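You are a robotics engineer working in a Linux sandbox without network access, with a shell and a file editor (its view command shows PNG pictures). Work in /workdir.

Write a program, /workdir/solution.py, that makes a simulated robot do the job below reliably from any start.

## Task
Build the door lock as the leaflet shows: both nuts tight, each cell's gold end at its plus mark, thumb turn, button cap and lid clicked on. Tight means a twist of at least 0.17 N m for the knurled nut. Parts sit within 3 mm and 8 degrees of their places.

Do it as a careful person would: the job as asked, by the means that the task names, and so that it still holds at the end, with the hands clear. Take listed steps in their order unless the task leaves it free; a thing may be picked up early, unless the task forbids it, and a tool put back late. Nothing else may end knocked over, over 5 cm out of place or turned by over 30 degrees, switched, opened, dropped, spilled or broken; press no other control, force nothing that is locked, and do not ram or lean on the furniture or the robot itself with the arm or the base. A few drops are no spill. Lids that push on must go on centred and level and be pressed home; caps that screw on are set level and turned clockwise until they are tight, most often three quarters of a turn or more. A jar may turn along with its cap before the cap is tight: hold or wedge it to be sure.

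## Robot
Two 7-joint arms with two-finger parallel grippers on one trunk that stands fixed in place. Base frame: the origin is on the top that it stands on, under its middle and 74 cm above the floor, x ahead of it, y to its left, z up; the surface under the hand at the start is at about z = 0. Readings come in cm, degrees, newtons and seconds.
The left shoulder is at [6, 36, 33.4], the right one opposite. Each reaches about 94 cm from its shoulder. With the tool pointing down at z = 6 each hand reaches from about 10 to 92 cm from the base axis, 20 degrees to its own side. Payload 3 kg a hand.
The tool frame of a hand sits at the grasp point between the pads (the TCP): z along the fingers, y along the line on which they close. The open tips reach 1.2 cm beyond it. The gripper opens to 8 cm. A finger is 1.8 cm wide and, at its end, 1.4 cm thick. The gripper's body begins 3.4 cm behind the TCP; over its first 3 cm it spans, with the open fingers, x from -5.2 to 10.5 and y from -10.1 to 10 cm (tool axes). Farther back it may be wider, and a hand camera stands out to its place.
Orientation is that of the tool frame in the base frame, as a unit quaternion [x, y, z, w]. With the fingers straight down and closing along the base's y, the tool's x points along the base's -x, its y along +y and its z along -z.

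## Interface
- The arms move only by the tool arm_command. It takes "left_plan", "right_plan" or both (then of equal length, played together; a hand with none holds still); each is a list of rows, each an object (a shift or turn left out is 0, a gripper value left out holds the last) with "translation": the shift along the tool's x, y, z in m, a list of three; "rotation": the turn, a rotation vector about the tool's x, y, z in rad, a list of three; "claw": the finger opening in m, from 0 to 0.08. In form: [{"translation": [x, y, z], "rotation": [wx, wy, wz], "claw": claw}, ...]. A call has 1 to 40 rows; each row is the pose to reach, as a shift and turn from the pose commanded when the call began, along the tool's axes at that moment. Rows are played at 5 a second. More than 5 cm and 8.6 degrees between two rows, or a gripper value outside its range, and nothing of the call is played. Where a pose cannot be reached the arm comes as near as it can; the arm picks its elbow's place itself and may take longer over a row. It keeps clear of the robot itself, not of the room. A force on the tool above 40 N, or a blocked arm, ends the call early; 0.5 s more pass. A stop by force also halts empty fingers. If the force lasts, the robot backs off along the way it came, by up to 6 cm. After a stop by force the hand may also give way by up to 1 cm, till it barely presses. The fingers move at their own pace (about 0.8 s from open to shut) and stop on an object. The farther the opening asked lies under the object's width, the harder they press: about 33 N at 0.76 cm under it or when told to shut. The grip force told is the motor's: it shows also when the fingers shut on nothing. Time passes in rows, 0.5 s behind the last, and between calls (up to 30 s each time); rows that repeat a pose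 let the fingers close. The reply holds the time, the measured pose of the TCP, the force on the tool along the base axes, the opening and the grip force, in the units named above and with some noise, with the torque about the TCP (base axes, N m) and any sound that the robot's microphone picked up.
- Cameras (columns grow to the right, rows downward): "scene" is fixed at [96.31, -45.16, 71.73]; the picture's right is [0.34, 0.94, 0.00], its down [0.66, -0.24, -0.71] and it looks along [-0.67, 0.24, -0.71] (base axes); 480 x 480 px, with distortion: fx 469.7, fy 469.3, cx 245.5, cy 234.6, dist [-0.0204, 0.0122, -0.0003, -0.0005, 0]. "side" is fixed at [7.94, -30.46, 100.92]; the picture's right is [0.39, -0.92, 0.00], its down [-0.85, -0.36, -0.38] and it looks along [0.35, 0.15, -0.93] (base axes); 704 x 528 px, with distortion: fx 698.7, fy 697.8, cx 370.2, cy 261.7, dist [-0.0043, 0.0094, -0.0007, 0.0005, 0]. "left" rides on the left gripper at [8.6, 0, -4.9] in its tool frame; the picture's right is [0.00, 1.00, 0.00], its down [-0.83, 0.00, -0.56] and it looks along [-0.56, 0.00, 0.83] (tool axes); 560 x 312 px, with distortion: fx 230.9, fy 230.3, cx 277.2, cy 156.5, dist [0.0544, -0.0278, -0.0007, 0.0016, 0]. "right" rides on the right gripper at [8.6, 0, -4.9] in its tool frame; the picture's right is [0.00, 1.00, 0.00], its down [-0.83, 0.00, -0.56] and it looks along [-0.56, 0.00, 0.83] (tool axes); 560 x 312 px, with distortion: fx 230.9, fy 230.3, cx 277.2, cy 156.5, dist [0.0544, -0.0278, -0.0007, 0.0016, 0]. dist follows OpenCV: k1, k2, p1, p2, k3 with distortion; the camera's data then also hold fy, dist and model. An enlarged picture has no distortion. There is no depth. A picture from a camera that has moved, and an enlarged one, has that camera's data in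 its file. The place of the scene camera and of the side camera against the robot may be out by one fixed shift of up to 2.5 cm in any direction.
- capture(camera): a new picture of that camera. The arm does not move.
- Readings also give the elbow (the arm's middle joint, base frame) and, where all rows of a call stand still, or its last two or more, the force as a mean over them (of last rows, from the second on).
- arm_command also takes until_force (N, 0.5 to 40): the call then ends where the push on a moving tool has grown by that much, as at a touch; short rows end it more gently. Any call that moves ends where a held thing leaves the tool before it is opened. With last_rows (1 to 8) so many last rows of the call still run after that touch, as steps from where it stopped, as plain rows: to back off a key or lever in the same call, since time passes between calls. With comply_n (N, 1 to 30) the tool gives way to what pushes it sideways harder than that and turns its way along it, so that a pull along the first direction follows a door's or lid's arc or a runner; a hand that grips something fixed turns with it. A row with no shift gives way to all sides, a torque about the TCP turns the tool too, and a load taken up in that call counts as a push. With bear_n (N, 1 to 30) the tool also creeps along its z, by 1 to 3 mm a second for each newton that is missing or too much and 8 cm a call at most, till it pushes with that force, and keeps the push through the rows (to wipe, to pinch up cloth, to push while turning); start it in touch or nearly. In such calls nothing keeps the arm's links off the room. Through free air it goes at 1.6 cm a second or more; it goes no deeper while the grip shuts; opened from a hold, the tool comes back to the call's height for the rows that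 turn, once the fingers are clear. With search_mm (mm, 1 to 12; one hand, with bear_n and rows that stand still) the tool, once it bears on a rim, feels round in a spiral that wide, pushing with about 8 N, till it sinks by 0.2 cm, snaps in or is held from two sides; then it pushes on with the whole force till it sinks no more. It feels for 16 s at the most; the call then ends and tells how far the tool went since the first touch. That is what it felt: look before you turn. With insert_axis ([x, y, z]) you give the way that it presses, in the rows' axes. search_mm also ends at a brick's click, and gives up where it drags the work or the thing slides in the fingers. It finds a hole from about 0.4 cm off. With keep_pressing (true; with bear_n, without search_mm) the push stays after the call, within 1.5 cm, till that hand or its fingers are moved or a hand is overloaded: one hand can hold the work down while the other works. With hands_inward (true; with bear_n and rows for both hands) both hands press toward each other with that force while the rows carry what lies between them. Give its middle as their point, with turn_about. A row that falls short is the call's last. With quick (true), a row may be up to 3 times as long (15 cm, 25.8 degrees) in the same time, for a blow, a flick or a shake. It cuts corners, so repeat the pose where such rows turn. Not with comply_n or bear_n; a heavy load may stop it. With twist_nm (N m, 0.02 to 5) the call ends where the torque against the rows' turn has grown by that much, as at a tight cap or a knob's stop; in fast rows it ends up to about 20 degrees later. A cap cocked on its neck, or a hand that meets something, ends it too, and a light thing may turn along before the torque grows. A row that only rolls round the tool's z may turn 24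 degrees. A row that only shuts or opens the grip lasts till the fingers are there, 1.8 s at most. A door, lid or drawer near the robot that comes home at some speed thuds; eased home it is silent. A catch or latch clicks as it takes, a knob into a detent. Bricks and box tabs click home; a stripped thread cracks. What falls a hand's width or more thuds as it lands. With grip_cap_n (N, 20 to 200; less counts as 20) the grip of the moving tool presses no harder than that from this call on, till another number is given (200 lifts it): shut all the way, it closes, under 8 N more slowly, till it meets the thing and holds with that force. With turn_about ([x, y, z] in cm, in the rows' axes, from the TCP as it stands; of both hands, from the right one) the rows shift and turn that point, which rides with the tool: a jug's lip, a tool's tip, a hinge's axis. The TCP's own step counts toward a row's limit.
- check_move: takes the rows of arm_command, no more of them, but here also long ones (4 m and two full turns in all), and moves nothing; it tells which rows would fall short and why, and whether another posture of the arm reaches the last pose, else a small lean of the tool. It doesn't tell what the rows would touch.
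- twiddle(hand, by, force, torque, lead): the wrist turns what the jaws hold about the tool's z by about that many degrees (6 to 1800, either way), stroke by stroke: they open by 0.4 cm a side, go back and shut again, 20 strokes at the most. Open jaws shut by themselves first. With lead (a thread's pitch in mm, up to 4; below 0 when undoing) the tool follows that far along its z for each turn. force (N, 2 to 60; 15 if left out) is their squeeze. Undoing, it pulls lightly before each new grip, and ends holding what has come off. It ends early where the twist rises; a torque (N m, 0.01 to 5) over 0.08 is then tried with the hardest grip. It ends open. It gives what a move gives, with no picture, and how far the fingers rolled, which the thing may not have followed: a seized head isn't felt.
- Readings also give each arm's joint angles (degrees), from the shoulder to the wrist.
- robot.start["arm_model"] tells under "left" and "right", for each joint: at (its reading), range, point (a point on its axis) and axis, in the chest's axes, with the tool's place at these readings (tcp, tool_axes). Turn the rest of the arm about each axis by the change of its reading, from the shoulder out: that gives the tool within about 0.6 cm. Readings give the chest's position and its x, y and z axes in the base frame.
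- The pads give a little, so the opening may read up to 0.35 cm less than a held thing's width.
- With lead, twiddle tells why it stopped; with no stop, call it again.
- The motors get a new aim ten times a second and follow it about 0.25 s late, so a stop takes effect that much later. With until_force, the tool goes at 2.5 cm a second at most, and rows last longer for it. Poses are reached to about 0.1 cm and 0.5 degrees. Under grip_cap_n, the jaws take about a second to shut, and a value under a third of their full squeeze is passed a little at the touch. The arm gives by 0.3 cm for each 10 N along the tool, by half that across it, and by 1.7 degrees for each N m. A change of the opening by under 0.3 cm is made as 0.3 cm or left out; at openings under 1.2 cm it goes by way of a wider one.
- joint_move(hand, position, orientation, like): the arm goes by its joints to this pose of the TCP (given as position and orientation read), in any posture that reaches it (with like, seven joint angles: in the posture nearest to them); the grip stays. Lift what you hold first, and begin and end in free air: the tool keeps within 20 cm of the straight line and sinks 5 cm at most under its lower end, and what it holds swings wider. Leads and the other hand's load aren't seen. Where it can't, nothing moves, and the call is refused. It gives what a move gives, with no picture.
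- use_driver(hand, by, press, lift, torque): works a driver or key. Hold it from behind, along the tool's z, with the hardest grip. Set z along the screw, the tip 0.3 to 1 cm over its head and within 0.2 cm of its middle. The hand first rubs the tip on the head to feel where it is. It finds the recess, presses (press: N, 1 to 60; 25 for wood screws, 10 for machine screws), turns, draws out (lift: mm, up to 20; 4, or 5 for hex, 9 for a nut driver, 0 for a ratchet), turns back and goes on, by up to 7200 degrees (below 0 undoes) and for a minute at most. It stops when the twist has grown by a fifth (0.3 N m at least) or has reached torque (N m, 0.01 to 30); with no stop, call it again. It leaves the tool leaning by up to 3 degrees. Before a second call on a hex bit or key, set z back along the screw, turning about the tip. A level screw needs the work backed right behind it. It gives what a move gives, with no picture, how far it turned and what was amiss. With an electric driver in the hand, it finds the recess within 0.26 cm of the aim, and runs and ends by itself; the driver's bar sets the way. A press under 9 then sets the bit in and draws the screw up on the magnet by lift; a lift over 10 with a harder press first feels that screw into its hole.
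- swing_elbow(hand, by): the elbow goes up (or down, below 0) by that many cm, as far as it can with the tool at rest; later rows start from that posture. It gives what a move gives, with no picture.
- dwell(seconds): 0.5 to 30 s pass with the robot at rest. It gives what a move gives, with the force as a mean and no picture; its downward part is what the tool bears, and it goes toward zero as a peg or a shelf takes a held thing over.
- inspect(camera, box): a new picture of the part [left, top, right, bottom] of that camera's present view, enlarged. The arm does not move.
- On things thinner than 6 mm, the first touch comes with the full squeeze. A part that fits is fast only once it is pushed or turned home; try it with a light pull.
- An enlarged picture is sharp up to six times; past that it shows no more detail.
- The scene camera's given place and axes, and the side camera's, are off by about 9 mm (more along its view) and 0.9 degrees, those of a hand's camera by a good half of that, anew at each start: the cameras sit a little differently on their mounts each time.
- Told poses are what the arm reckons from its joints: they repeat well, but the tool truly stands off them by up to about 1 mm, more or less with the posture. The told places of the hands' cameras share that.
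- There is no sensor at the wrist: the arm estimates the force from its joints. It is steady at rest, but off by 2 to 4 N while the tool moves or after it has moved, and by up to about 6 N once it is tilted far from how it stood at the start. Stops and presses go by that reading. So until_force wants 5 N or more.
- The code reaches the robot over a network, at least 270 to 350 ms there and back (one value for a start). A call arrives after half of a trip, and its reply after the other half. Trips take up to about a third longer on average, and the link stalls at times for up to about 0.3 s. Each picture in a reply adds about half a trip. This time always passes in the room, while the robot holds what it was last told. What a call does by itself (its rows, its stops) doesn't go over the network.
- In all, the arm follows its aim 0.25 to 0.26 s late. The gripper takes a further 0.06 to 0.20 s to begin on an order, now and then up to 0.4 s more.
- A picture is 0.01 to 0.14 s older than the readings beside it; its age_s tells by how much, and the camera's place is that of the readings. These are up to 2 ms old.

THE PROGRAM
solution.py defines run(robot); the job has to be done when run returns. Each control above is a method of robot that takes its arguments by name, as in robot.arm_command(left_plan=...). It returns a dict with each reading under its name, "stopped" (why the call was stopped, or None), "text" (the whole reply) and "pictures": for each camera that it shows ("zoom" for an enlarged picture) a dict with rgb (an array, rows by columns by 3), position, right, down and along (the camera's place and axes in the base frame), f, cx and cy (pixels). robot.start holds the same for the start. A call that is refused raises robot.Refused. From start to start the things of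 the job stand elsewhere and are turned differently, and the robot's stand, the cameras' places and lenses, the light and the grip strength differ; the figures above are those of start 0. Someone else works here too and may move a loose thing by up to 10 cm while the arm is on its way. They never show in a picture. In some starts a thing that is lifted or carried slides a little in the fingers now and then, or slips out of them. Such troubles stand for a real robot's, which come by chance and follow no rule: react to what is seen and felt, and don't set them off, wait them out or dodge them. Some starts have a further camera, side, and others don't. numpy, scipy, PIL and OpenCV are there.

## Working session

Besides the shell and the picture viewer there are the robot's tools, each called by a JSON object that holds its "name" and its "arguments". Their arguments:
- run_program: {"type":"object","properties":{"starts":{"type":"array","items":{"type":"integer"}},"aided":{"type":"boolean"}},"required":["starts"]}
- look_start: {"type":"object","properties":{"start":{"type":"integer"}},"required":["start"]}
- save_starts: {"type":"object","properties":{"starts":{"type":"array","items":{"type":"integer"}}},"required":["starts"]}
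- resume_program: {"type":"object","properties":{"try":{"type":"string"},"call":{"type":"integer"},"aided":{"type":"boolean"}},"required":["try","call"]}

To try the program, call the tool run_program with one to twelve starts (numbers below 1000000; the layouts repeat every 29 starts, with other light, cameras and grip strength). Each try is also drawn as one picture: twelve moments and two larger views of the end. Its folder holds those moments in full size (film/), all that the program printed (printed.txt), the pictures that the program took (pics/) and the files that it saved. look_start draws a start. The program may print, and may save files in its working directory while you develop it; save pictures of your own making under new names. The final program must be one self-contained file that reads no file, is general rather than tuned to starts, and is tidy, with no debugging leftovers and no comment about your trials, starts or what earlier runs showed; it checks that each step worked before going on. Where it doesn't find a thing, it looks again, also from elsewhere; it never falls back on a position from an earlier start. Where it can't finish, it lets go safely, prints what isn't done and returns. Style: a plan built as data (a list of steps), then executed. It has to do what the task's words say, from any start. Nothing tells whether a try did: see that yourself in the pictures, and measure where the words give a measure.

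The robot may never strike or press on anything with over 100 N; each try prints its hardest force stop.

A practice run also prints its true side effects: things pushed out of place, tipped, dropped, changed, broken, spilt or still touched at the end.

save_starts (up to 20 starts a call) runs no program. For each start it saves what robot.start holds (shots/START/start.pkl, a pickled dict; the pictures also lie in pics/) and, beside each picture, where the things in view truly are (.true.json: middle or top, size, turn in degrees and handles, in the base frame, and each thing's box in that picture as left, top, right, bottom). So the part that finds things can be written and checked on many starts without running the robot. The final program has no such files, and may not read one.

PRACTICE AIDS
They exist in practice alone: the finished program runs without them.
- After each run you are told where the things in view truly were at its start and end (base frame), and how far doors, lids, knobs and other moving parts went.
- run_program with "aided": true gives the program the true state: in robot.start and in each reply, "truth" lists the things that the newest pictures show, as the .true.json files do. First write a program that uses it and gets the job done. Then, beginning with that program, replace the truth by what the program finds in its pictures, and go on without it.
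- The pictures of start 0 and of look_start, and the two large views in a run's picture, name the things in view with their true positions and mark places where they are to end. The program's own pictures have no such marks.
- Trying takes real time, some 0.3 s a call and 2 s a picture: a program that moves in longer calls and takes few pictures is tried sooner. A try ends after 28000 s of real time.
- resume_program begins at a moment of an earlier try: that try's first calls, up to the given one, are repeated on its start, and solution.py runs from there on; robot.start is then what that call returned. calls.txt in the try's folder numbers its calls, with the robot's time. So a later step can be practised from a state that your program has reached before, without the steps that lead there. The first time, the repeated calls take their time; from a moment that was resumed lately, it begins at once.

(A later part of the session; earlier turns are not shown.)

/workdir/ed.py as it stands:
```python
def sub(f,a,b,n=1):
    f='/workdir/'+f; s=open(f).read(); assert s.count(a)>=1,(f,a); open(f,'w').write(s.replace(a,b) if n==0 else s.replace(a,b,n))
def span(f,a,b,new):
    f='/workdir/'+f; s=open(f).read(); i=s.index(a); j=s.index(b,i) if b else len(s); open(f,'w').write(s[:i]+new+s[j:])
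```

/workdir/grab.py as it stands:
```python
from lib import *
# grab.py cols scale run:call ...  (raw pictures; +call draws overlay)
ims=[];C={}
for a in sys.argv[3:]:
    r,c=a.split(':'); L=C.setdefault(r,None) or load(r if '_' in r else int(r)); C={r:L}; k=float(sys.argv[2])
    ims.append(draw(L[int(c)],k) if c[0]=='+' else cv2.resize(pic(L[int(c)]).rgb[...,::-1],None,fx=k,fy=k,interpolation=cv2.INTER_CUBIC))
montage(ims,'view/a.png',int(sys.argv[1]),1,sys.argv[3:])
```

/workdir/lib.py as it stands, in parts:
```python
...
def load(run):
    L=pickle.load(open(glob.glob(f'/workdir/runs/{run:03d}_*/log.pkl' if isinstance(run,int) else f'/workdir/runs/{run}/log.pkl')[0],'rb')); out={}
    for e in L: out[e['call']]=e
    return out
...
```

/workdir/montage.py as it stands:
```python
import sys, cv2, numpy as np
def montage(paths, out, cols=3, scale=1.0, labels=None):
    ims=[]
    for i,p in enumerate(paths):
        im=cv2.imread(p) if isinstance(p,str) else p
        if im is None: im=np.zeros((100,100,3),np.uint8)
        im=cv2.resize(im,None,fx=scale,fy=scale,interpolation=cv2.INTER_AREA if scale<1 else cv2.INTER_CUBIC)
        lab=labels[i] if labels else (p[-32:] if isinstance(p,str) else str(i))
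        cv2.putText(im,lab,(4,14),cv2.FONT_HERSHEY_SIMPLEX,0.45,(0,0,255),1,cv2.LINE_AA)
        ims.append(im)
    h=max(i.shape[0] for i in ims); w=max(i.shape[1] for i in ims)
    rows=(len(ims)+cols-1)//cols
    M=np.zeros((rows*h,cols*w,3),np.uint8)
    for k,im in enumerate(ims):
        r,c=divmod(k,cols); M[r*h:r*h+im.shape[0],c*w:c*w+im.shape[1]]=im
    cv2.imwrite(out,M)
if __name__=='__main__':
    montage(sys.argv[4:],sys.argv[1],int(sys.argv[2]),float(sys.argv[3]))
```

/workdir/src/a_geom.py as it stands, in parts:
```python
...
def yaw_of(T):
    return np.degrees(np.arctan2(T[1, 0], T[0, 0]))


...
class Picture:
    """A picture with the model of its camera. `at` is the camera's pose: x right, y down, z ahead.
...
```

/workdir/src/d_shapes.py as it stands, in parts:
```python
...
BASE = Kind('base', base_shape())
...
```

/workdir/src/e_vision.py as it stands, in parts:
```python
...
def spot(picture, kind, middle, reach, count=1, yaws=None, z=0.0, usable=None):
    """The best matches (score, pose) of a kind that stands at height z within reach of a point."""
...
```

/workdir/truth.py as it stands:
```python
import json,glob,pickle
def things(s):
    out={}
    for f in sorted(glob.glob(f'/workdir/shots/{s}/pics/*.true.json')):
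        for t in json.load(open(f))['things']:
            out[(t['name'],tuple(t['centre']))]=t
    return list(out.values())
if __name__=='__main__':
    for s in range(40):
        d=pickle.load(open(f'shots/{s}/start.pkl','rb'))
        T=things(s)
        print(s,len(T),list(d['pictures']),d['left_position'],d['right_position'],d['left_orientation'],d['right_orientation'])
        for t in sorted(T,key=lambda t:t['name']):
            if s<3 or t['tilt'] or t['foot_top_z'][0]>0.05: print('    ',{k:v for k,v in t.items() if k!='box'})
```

```bash
cd /workdir; for r in 034_start10 035_start13 036_start16; do echo $r; cut -c1-260 runs/$r/trace.txt | grep -v 'hit\|in hand\|host\|over seat'| head -60; done
```

```text
034_start10
439: examine motor [8.14 -26.96 0.00] -131.51 None ['90:0.08/0.06', '90:0.13/0.09', '90:0.08/0.06', '90:0.18/0.12', '90:0.13/0.07', '90:0.11/0.06', '90:0.15/0.09', '90:0.05/0.03', '90:0.09/0.05', '90:0.12/0.07', '90:0.10/0.05', '90:0.09/0.06', '90:0.21/0.15', 
440: examine motor [1.61 -5.92 0.00] 138.45 None ['90:0.09/0.07', '90:0.10/0.07', '90:0.10/0.07', '90:0.08/0.06', '90:0.10/0.05', '90:0.11/0.06', '90:0.10/0.07', '90:0.10/0.05', '90:0.11/0.06', '90:0.11/0.07', '90:0.08/0.05', '90:0.09/0.06', '90:0.09/0.07', '9
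441: examine motor [50.45 -21.02 0.00] -95.13 None ['90:0.30/0.15', '90:0.10/0.05', '90:0.16/0.06', '90:0.09/0.03', '90:0.05/0.02', '90:0.06/0.03', '90:0.18/0.10', '90:0.12/0.05', '90:0.09/0.04', '90:0.05/0.02', '90:0.05/0.02', '90:0.07/0.03', '90:0.29/0.18', 
442: examine motor [50.38 -25.89 0.00] -96.53 None ['180:0.13/0.08', '180:0.19/0.10', '180:0.15/0.07', '180:0.22/0.11', '180:0.10/0.05', '180:0.16/0.08', '180:0.14/0.08', '180:0.10/0.04', '180:0.11/0.04', '180:0.16/0.07', '180:0.10/0.04', '180:0.15/0.06', '180
443: examine motor [50.12 -23.33 0.00] 87.16 None ['90:0.24/0.12', '90:0.07/0.03', '90:0.10/0.04', '90:0.02/0.01', '90:0.06/0.02', '90:0.12/0.05', '90:0.29/0.15', '90:0.11/0.05', '90:0.11/0.05', '90:0.16/0.06', '90:0.08/0.03', '90:0.11/0.05', '90:0.17/0.11', '
444: examine motor [50.07 -30.16 0.00] 89.18 None ['90:0.21/0.09', '90:0.14/0.06', '90:0.04/0.02', '90:0.10/0.04', '90:0.04/0.02', '90:0.17/0.07', '90:0.18/0.08', '90:0.16/0.06', '90:0.07/0.02', '90:0.19/0.07', '90:0.12/0.04', '90:0.13/0.05', '90:0.26/0.14', '
445: examine motor [50.08 -35.41 0.00] -92.28 None ['180:0.22/0.10', '180:0.12/0.05', '180:0.10/0.04', '180:0.16/0.06', '180:0.07/0.02', '180:0.16/0.06', '180:0.18/0.09', '180:0.16/0.07', '180:0.06/0.02', '180:0.10/0.04', '180:0.06/0.02', '180:0.11/0.04', '180
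459: study motor [28.70 -19.90 2.50] 3 (np.float64(0.0), [28.5, -22.4, 2.5], 16) ['0.68/0.87', '0.66/0.91', '0.62/0.91', '0.68/0.77'] [([28.4, -22.9, 2.5], 14)]
459: == motor clearing left 4.19 3.20 0.00 891.80 daring 0.00 
464: near [-0.02 -0.03 0.01 -0.00 0.00 -6.01] 0.80 TRUE [0.13 0.19 0.20] -2 tilt 14
466: grip [0.07 0.09 -0.34 -0.22 0.05 0.12] 2.75 3.20 [26.90]
470:    !! trouble: it lies askew in the fingers
472: set down [-0.02 0.00 -0.04] [0.10 0.00 2.70]
477: examine motor [31.66 8.33 0.00] -113.45 90 ['0:0.50/0.58', '0:0.50/0.58', '90:0.61/0.67', '90:0.23/0.12', '90:0.14/0.06', '90:0.29/0.13', '90:0.16/0.07', '90:0.20/0.11', '90:0.28/0.16', '90:0.23/0.11', '90:0.14/0.06', '90:0.28/0.13', '90:0.16/0.07', '90:0
477: == motor righting left 12.28 5.00 24.00 937.10 daring 0.00 
481: examine motor [31.39 7.75 0.00] -112.04 0 ['90:0.76/0.72', '90:0.29/0.18', '90:0.17/0.09', '90:0.17/0.09', '90:0.09/0.05', '90:0.17/0.08', '90:0.26/0.18', '90:0.18/0.10', '90:0.10/0.04', '90:0.30/0.15', '90:0.20/0.10', '90:0.33/0.19', '90:0.75/0.71', '90:
481:    !! trouble: it does not lie as it did
481: == motor direct left 10.56 1.80 0.00 947.40 daring 0.00 
485: examine motor [31.68 8.30 0.00] -112.21 0 ['0:0.60/0.70', '0:0.59/0.69', '90:0.66/0.67', '90:0.29/0.19', '90:0.15/0.08', '90:0.30/0.16', '90:0.14/0.07', '90:0.23/0.13', '90:0.35/0.23', '90:0.17/0.11', '90:0.16/0.08', '90:0.27/0.14', '90:0.21/0.11', '90:0.
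487: examine motor [31.58 8.48 0.00] -111.30 0 ['0:0.80/0.75', '90:0.62/0.55', '90:0.73/0.64', '90:0.20/0.10', '90:0.23/0.11', '90:0.19/0.09', '90:0.24/0.17', '90:0.35/0.24', '90:0.15/0.09', '90:0.16/0.08', '90:0.12/0.06', '90:0.18/0.09', '90:0.34/0.20', '90:0
488: near [-0.01 -0.00 -0.02 0.00 -0.00 -0.13] 0.81 TRUE [0.07 0.19 -0.07] 1 tilt 0
490: grip [-0.03 -0.04 0.01 0.16 -0.03 -0.10] 1.72 1.80 [26.80]
498: down True [0.03 -0.04 0.37] [1.40 -1.70 -2.70] TRUE [-0.04 0.23 -0.42] -0 tilt 0
499: slid False [0.03 -0.02 0.17] [0.20 -0.70 -1.80]
500: down False [0.00 0.01 -0.02] [3.40 -1.50 0.10] TRUE [0.08 0.13 -0.12] -1 tilt 0
504: seated [-0.03 0.03 -0.12 -0.78 1.56 -0.46] 0.68 1.00 0.58 TRUE [0.03 0.08 -0.05] -1 tilt 0
506: END cpu 38.52
035_start13
487: study board [33.40 -22.40 2.50] 3 (np.float64(0.0), [33.4, -22.2, 3.1], 1) ['0.89/0.74', '0.89/0.74', '0.89/0.73', '0.89/0.73'] [([33.4, -22.2, 3.7], 0)]
487: == board clearing left 1.92 1.49 0.00 912.40 daring 0.00 
492: near [0.04 0.08 0.06 -0.00 0.00 0.15] 0.83 TRUE [0.02 0.09 -0.09] -0 tilt 0
494: grip [0.03 -0.02 -0.02 -0.27 0.22 -0.24] 1.28 1.49 [32.20]
499: set down [-0.02 -0.01 -0.08] [-0.90 -0.10 -0.20]
504: examine button cap [53.29 -7.31 0.00] -0.47 0 ['0:0.76/0.88'] TRUE [0.07 -0.15 0.00] 4 tilt 0
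505: examine board [50.41 -27.09 0.00] -83.06 0 ['0:0.85/0.87', '180:0.12/0.10', '180:0.76/0.80', '180:0.62/0.68', '180:0.12/0.08', '180:0.29/0.22', '180:0.12/0.10', '180:0.11/0.09', '180:0.82/0.81', '180:0.81/0.81', '180:0.10/0.07', '180:0.29/0.24', '180:0.14
505: == board direct left 4.55 1.40 0.00 953.20 daring 0.00 
509: examine board [50.43 -27.17 0.00] -83.42 0 ['0:0.85/0.67', '0:0.85/0.67', '0:0.08/0.04', '180:0.13/0.07', '180:0.21/0.10', '180:0.41/0.21', '180:0.10/0.05', '180:0.12/0.06', '180:0.22/0.11', '180:0.13/0.07', '180:0.23/0.13', '180:0.40/0.22', '180:0.11/0.0
510: examine board [50.39 -26.97 0.00] -83.39 0 ['0:0.87/0.69', '0:0.87/0.69', '0:0.12/0.06', '180:0.16/0.09', '180:0.10/0.05', '180:0.06/0.03', '180:0.10/0.05', '180:0.44/0.22', '180:0.13/0.06', '180:0.27/0.14', '180:0.22/0.12', '180:0.16/0.09', '180:0.13/0.0
512: examine board [50.40 -26.97 0.00] -83.40 0 ['0:0.90/0.75', '0:0.59/0.39', '0:0.15/0.06', '180:0.39/0.22', '180:0.20/0.10', '180:0.18/0.09', '180:0.32/0.17', '180:0.31/0.17', '180:0.14/0.07', '180:0.42/0.22', '180:0.14/0.07', '180:0.11/0.06', '180:0.32/0.1
513: near [0.01 -0.00 -0.03 -0.00 0.00 0.00] 0.94 TRUE [-0.02 0.16 -0.03] 1 tilt 0
515: grip [-0.02 0.01 -0.03 -0.09 0.08 -0.04] 1.30 1.40 [31.80]
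523: down False [0.03 0.05 -0.01] [-0.50 0.50 2.70] TRUE [-0.05 0.02 -0.07] 0 tilt 0
527: seated [-0.09 0.07 0.13 -0.81 0.91 0.05] 0.81 0.79 0.56 TRUE [-0.07 -0.06 0.00] 0 tilt 0
529: END cpu 17.92
036_start16
497: examine nut [57.71 30.70 0.00] 90.11 None ['90:0.29/0.15', '90:0.29/0.16', '90:0.26/0.16', '90:0.25/0.15', '90:0.37/0.24', '90:0.24/0.15', '90:0.20/0.11', '90:0.29/0.16', '90:0.19/0.12', '90:0.23/0.14', '90:0.26/0.16', '90:0.31/0.18', '90:0.12/0.08', '90:
498: examine nut [58.99 30.14 0.00] 0.00 None ['180:0.30/0.19', '180:0.31/0.20', '180:0.28/0.18', '0:0.28/0.16', '0:0.27/0.15', '90:0.14/0.09', '90:0.16/0.10', '90:0.33/0.20', '90:0.28/0.17', '90:0.37/0.21', '90:0.19/0.12', '90:0.24/0.15', '90:0.12/0.07', '90:
507: study nut [38.90 24.60 2.50] 3 (np.float64(90.0), [39.0, 25.4, 5.9], 3) ['0.84/0.96', '0.84/0.96', '0.83/0.97', '0.83/0.95'] [([39.0, 25.4, 6.0], 90), ([31.3, 12.8, 1.0], 90)]
507: == nut clearing right 1.98 2.61 0.00 987.10 daring 0.00 
512: near [0.01 -0.03 0.02 -0.00 0.00 0.20] 0.95 TRUE [-0.71 -0.01 0.59] 0 tilt 90
514: grip [-0.02 -0.00 -0.01 0.07 0.25 0.16] 2.12 2.61 [38.30]
520: set down [0.03 -0.01 -0.08] [-1.10 -0.80 -0.20]
525: examine nut [33.56 2.29 0.00] 96.98 90 ['90:0.92/1.10', '90:0.50/0.50', '90:0.38/0.32', '90:0.38/0.30', '90:0.37/0.31', '90:0.50/0.51', '90:0.49/0.59', '90:0.45/0.48', '90:0.43/0.35', '90:0.53/0.40', '90:0.41/0.36', '90:0.38/0.40', '0:0.41/0.39', '0:0.23/
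525: == nut righting left 26.23 2.40 40.00 1047.70 daring 0.00 
534: examine nut [31.40 12.66 0.00] 147.69 90 ['90:0.89/0.68', '90:0.36/0.25', '90:0.36/0.18', '90:0.49/0.25', '90:0.40/0.23', '90:0.35/0.24', '90:0.55/0.43', '90:0.35/0.24', '90:0.40/0.22', '90:0.42/0.22', '90:0.48/0.25', '90:0.30/0.19', '90:0.70/0.54', '90:0
536: examine nut [31.23 12.81 0.00] 149.26 90 ['90:0.91/0.85', '90:0.36/0.23', '90:0.37/0.23', '90:0.39/0.23', '90:0.36/0.27', '90:0.34/0.24', '90:0.47/0.44', '90:0.45/0.34', '90:0.36/0.22', '90:0.50/0.27', '90:0.27/0.17', '90:0.35/0.31', '0:0.52/0.36', '180:0
537: near [0.03 0.03 -0.02 -0.00 0.00 -0.31] 0.72 TRUE [-0.37 -0.41 0.70] 0 tilt 90
538:    !! trouble: the hand met something stops so far: 1, the hardest at 40 N | stopped in row 8 (left hand): the force on the tool changed by as much as was asked; the commanded pose now lies on the row's line, as far along as the tool got {'left_position':
538: == nut righting right 8.33 2.40 15.00 1082.70 daring 0.00 
548: examine nut [33.48 2.28 0.00] 93.16 90 ['90:0.91/0.87', '90:0.91/0.88', '90:0.38/0.26', '90:0.32/0.21', '90:0.40/0.31', '90:0.34/0.33', '90:0.74/0.87', '90:0.37/0.36', '90:0.40/0.32', '90:0.34/0.27', '90:0.46/0.34', '90:0.39/0.32', '0:0.66/0.78', '180:0.6
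550: examine nut [33.62 2.31 0.00] 95.00 90 ['90:0.86/0.60', '90:0.87/0.62', '90:0.52/0.38', '90:0.30/0.19', '90:0.44/0.36', '90:0.42/0.41', '90:0.66/0.77', '90:0.66/0.78', '90:0.44/0.38', '90:0.42/0.21', '90:0.39/0.27', '90:0.84/0.58', '0:0.49/0.40', '0:0.48/
551: near [0.03 -0.16 -0.07 0.00 -0.00 -0.56] 0.85 TRUE [-0.59 0.04 0.65] 0 tilt 90
553: grip [0.02 0.01 -0.01 -0.02 0.06 0.06] 1.94 2.40 [37.30]
556:    >> joint_move thud stopped (right hand): the held thing left the tool; the commanded pose is now the measured one
556:    !! trouble: the right arm was stopped on its way
557: DROPPED nut [29.60 8.12 15.11] [([14.4, 33.7, 0.3], 90), ([31.3, 12.8, 0.3], 90)]
561: examine nut [14.43 33.47 0.00] 0.00 None ['0:0.39/0.30', '0:0.45/0.34', '0:0.29/0.21', '90:0.45/0.37', '90:0.47/0.37', '90:0.42/0.28', '90:0.37/0.25', '90:0.27/0.19', '90:0.38/0.26', '90:0.35/0.27', '90:0.47/0.36', '90:0.21/0.13', '90:0.36/0.25', '90:0.29
562: examine nut [15.16 31.57 0.00] 106.99 None ['90:0.18/0.12', '90:0.12/0.07', '90:0.06/0.04', '90:0.07/0.04', '90:0.07/0.04', '90:0.12/0.06', '90:0.14/0.08', '90:0.03/0.01', '90:0.07/0.05', '90:0.08/0.06', '90:0.04/0.02', '90:0.08/0.05', '90:0.47/0.37', '90
571: study nut [29.60 8.12 2.50] 3 (np.float64(90.0), [31.6, 13.0, 1.7], 18) ['0.60/0.85', '0.54/0.90', '0.55/0.87', '0.48/0.92'] [([14.4, 33.7, 1.0], 90), ([31.3, 12.8, 1.0], 90)]
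571: == nut clearing right 1.99 2.62 0.00 1149.70 daring 0.00 
576: near [0.09 0.06 0.00 0.00 -0.00 1.33] 0.16 FALSE [0.01 -0.36 1.46] 1 tilt 90
576:    !! trouble: it is not under the hand
580: examine nut [14.94 33.41 0.00] 0.00 90 ['0:0.31/0.21', '0:0.30/0.20', '0:0.21/0.13', '90:0.41/0.34', '90:0.56/0.42', '90:0.43/0.29', '90:0.31/0.21', '90:0.28/0.18', '90:0.36/0.23', '90:0.42/0.31', '90:0.51/0.39', '90:0.32/0.22', '90:0.35/0.24', '90:0.26/0
583: examine nut [31.45 13.01 0.00] 0.00 90 ['0:0.61/0.41', '0:0.59/0.40', '90:0.75/0.60', '90:0.74/0.59', '90:0.39/0.21', '90:0.44/0.20', '90:0.37/0.22', '90:0.30/0.19', '90:0.41/0.31', '90:0.30/0.20', '90:0.47/0.23', '90:0.49/0.24', '90:0.40/0.23', '90:0.48/
584: examine nut [58.89 29.99 0.00] 0.00 None ['0:0.28/0.15', '0:0.33/0.18', '0:0.31/0.17', '90:0.38/0.24', '90:0.27/0.18', '90:0.13/0.08', '90:0.10/0.05', '90:0.13/0.08', '90:0.19/0.12', '90:0.35/0.22', '90:0.35/0.22', '90:0.29/0.16', '90:0.23/0.14', '90:0.20
585: examine nut [57.77 30.76 0.00] 88.75 None ['90:0.27/0.15', '90:0.31/0.18', '90:0.27/0.17', '90:0.13/0.08', '90:0.15/0.09', '90:0.26/0.16', '90:0.22/0.11', '90:0.16/0.09', '90:0.22/0.13', '90:0.23/0.14', '90:0.22/0.13', '90:0.36/0.20', '90:0.14/0.08', '90:
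586: examine nut [15.26 33.19 0.00] 75.63 90 ['90:0.21/0.15', '90:0.33/0.23', '90:0.38/0.28', '90:0.42/0.29', '90:0.35/0.23', '90:0.42/0.29', '90:0.30/0.19', '90:0.29/0.19', '90:0.31/0.19', '90:0.59/0.40', '90:0.29/0.20', '90:0.29/0.20', '90:0.25/0.16', '90:0.
595: study nut [40.06 25.17 2.50] 3 (np.float64(90.0), [45.0, 28.0, 2.3], 7) ['0.57/0.67', '0.70/0.52', '0.52/0.69', '0.43/0.67'] [([14.4, 33.7, 1.0], 90), ([31.3, 12.8, 1.0], 90)]
597: END cpu 122.64
```

```bash
cd /workdir && cut -c1-200 runs/033_start28/trace.txt | head -8; grep '^538' runs/036_start16/trace.txt | cut -c150-600; python - <<'E'
from lib import *
L=load('033_start28')
for c,e in L.items():
    p=Picture(dict(e['pic'],rgb=cv2.imdecode(e['pic']['rgb'],1)))
    print(c,e['cam'],[(round(s,2),T[:2,3].round(1),round(yaw_of(T))) for s,T in spot(p,BASE,(35,0),55)])
print([ (t['name'],t['centre']) for t in _things(28) if 'leaf' in t['name'] or 'cell' in t['name']] if not isinstance(_things(28),dict) else list(_things(28))) if False else None
E
python grab.py 2 1.2 033_start28:-1 033_start28:-2 033_start28:-3 036_start16:+537 036_start16:+586
```

```text
0: base [0.27, 0.32, 0.48, 0.67]
0: Traceback (most recent call last):
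  File "solution.py", line 2212, in run
    try: _run(robot)
         ~~~~^^^^^^^
  File "solution.py", line 2144, in run
    left = leaflet_steps(builder.survey())
                         ~~~~~~~~~~~~~~^^
uch as was asked; the commanded pose now lies on the row's line, as far along as the tool got {'left_position': [30.93, 12.45, 1.83], 'left_force': [3.5, -0.5, 1.3], 'left_joint angles': [86.9, 25.2, -28.8, 149.3, -41.5, 36.0, -22.6]}

-1 scene [(0.67, array([ 32.8, -23.8]), 90), (0.45, array([ 50.5, -62.1]), -108)]
-2 right [(0.32, array([ 62. , -39.1]), -86), (0.3, array([ 54.7, -35.6]), -29)]
-3 left [(0.27, array([ 61.4, -15. ]), -92)]
-4 side [(0.48, array([ 30.3, -22.1]), -90), (0.32, array([ 24.6, -17.4]), 177)]Traceback (most recent call last):
  File "/workdir/grab.py", line 6, in <module>
    ims.append(draw(L[int(c)],k) if c[0]=='+' else cv2.resize(pic(L[int(c)]).rgb[...,::-1],None,fx=k,fy=k,interpolation=cv2.INTER_CUBIC))
                                                              ~~~^^^^^^^^^^^
  File "/workdir/lib.py", line 25, in pic
    if e['cam'] in HANDS: p.tool=p.told@inv(MOUNT); p.tool[:3,3]=e['read'][e['cam']+'_position']; p.at=p.tool@MOUNT@(e['state']['mount'][e['cam']] if mount is None else mount); p.opening=e['read'][e['cam']+'_gripper_width']
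                                                                                                                     ~~~~~~~~~~^^^^^^^^^
TypeError: 'NoneType' object is not subscriptable
```

View /workdir/view/a.png

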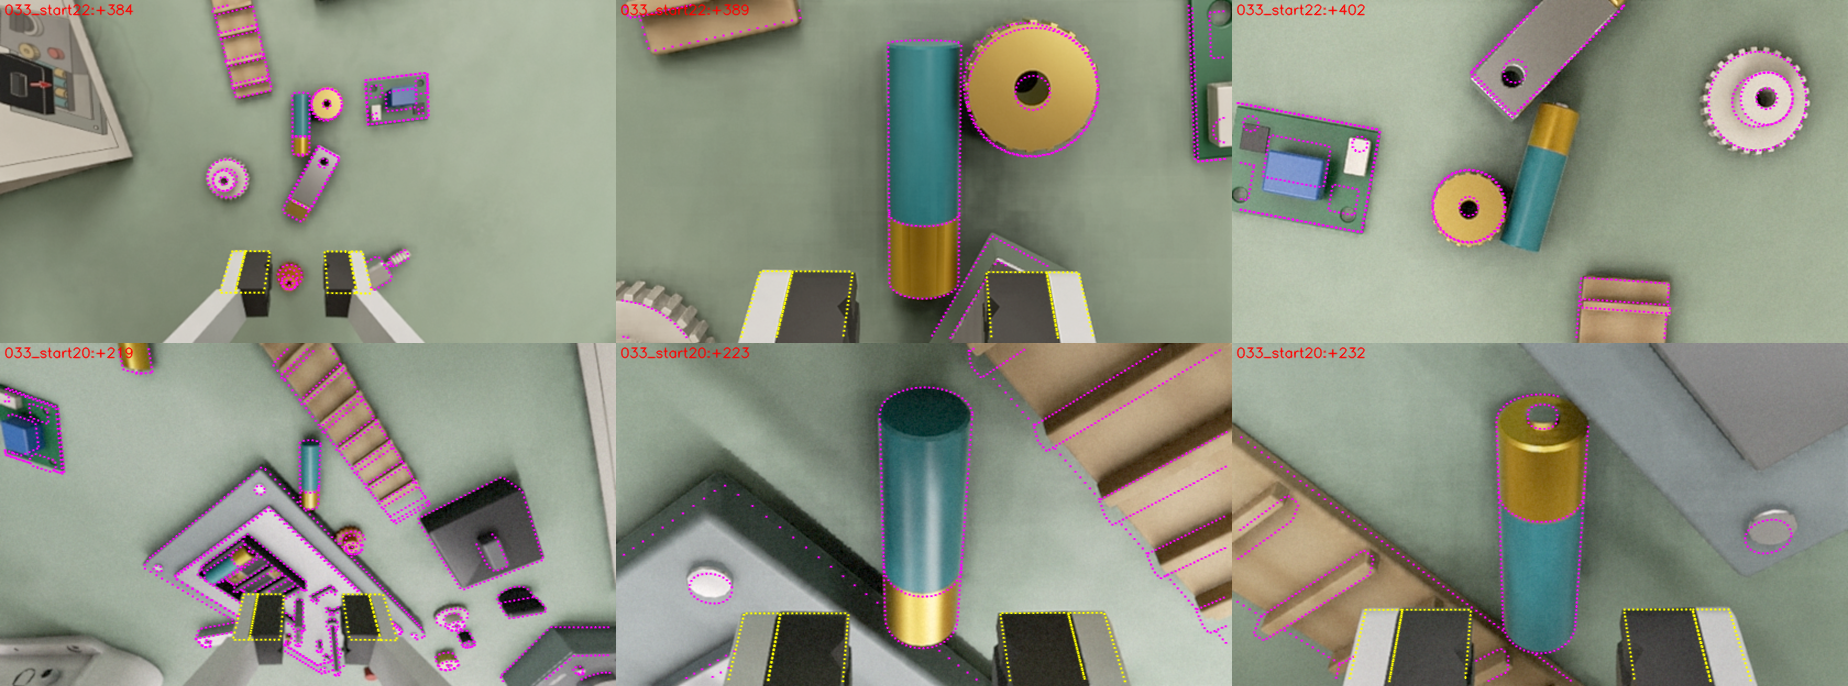

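```bash
cd /workdir && python - <<'E'
from ed import *
sub('lib.py',"(e['state']['mount'][e['cam']] if mount is None else mount)","(mount if mount is not None else e['state']['mount'][e['cam']] if e['state'] else np.eye(4))")
E
python grab.py 2 1.2 033_start28:-1 033_start28:-4 036_start16:+537 036_start16:+586
```

```text
(no output)
```

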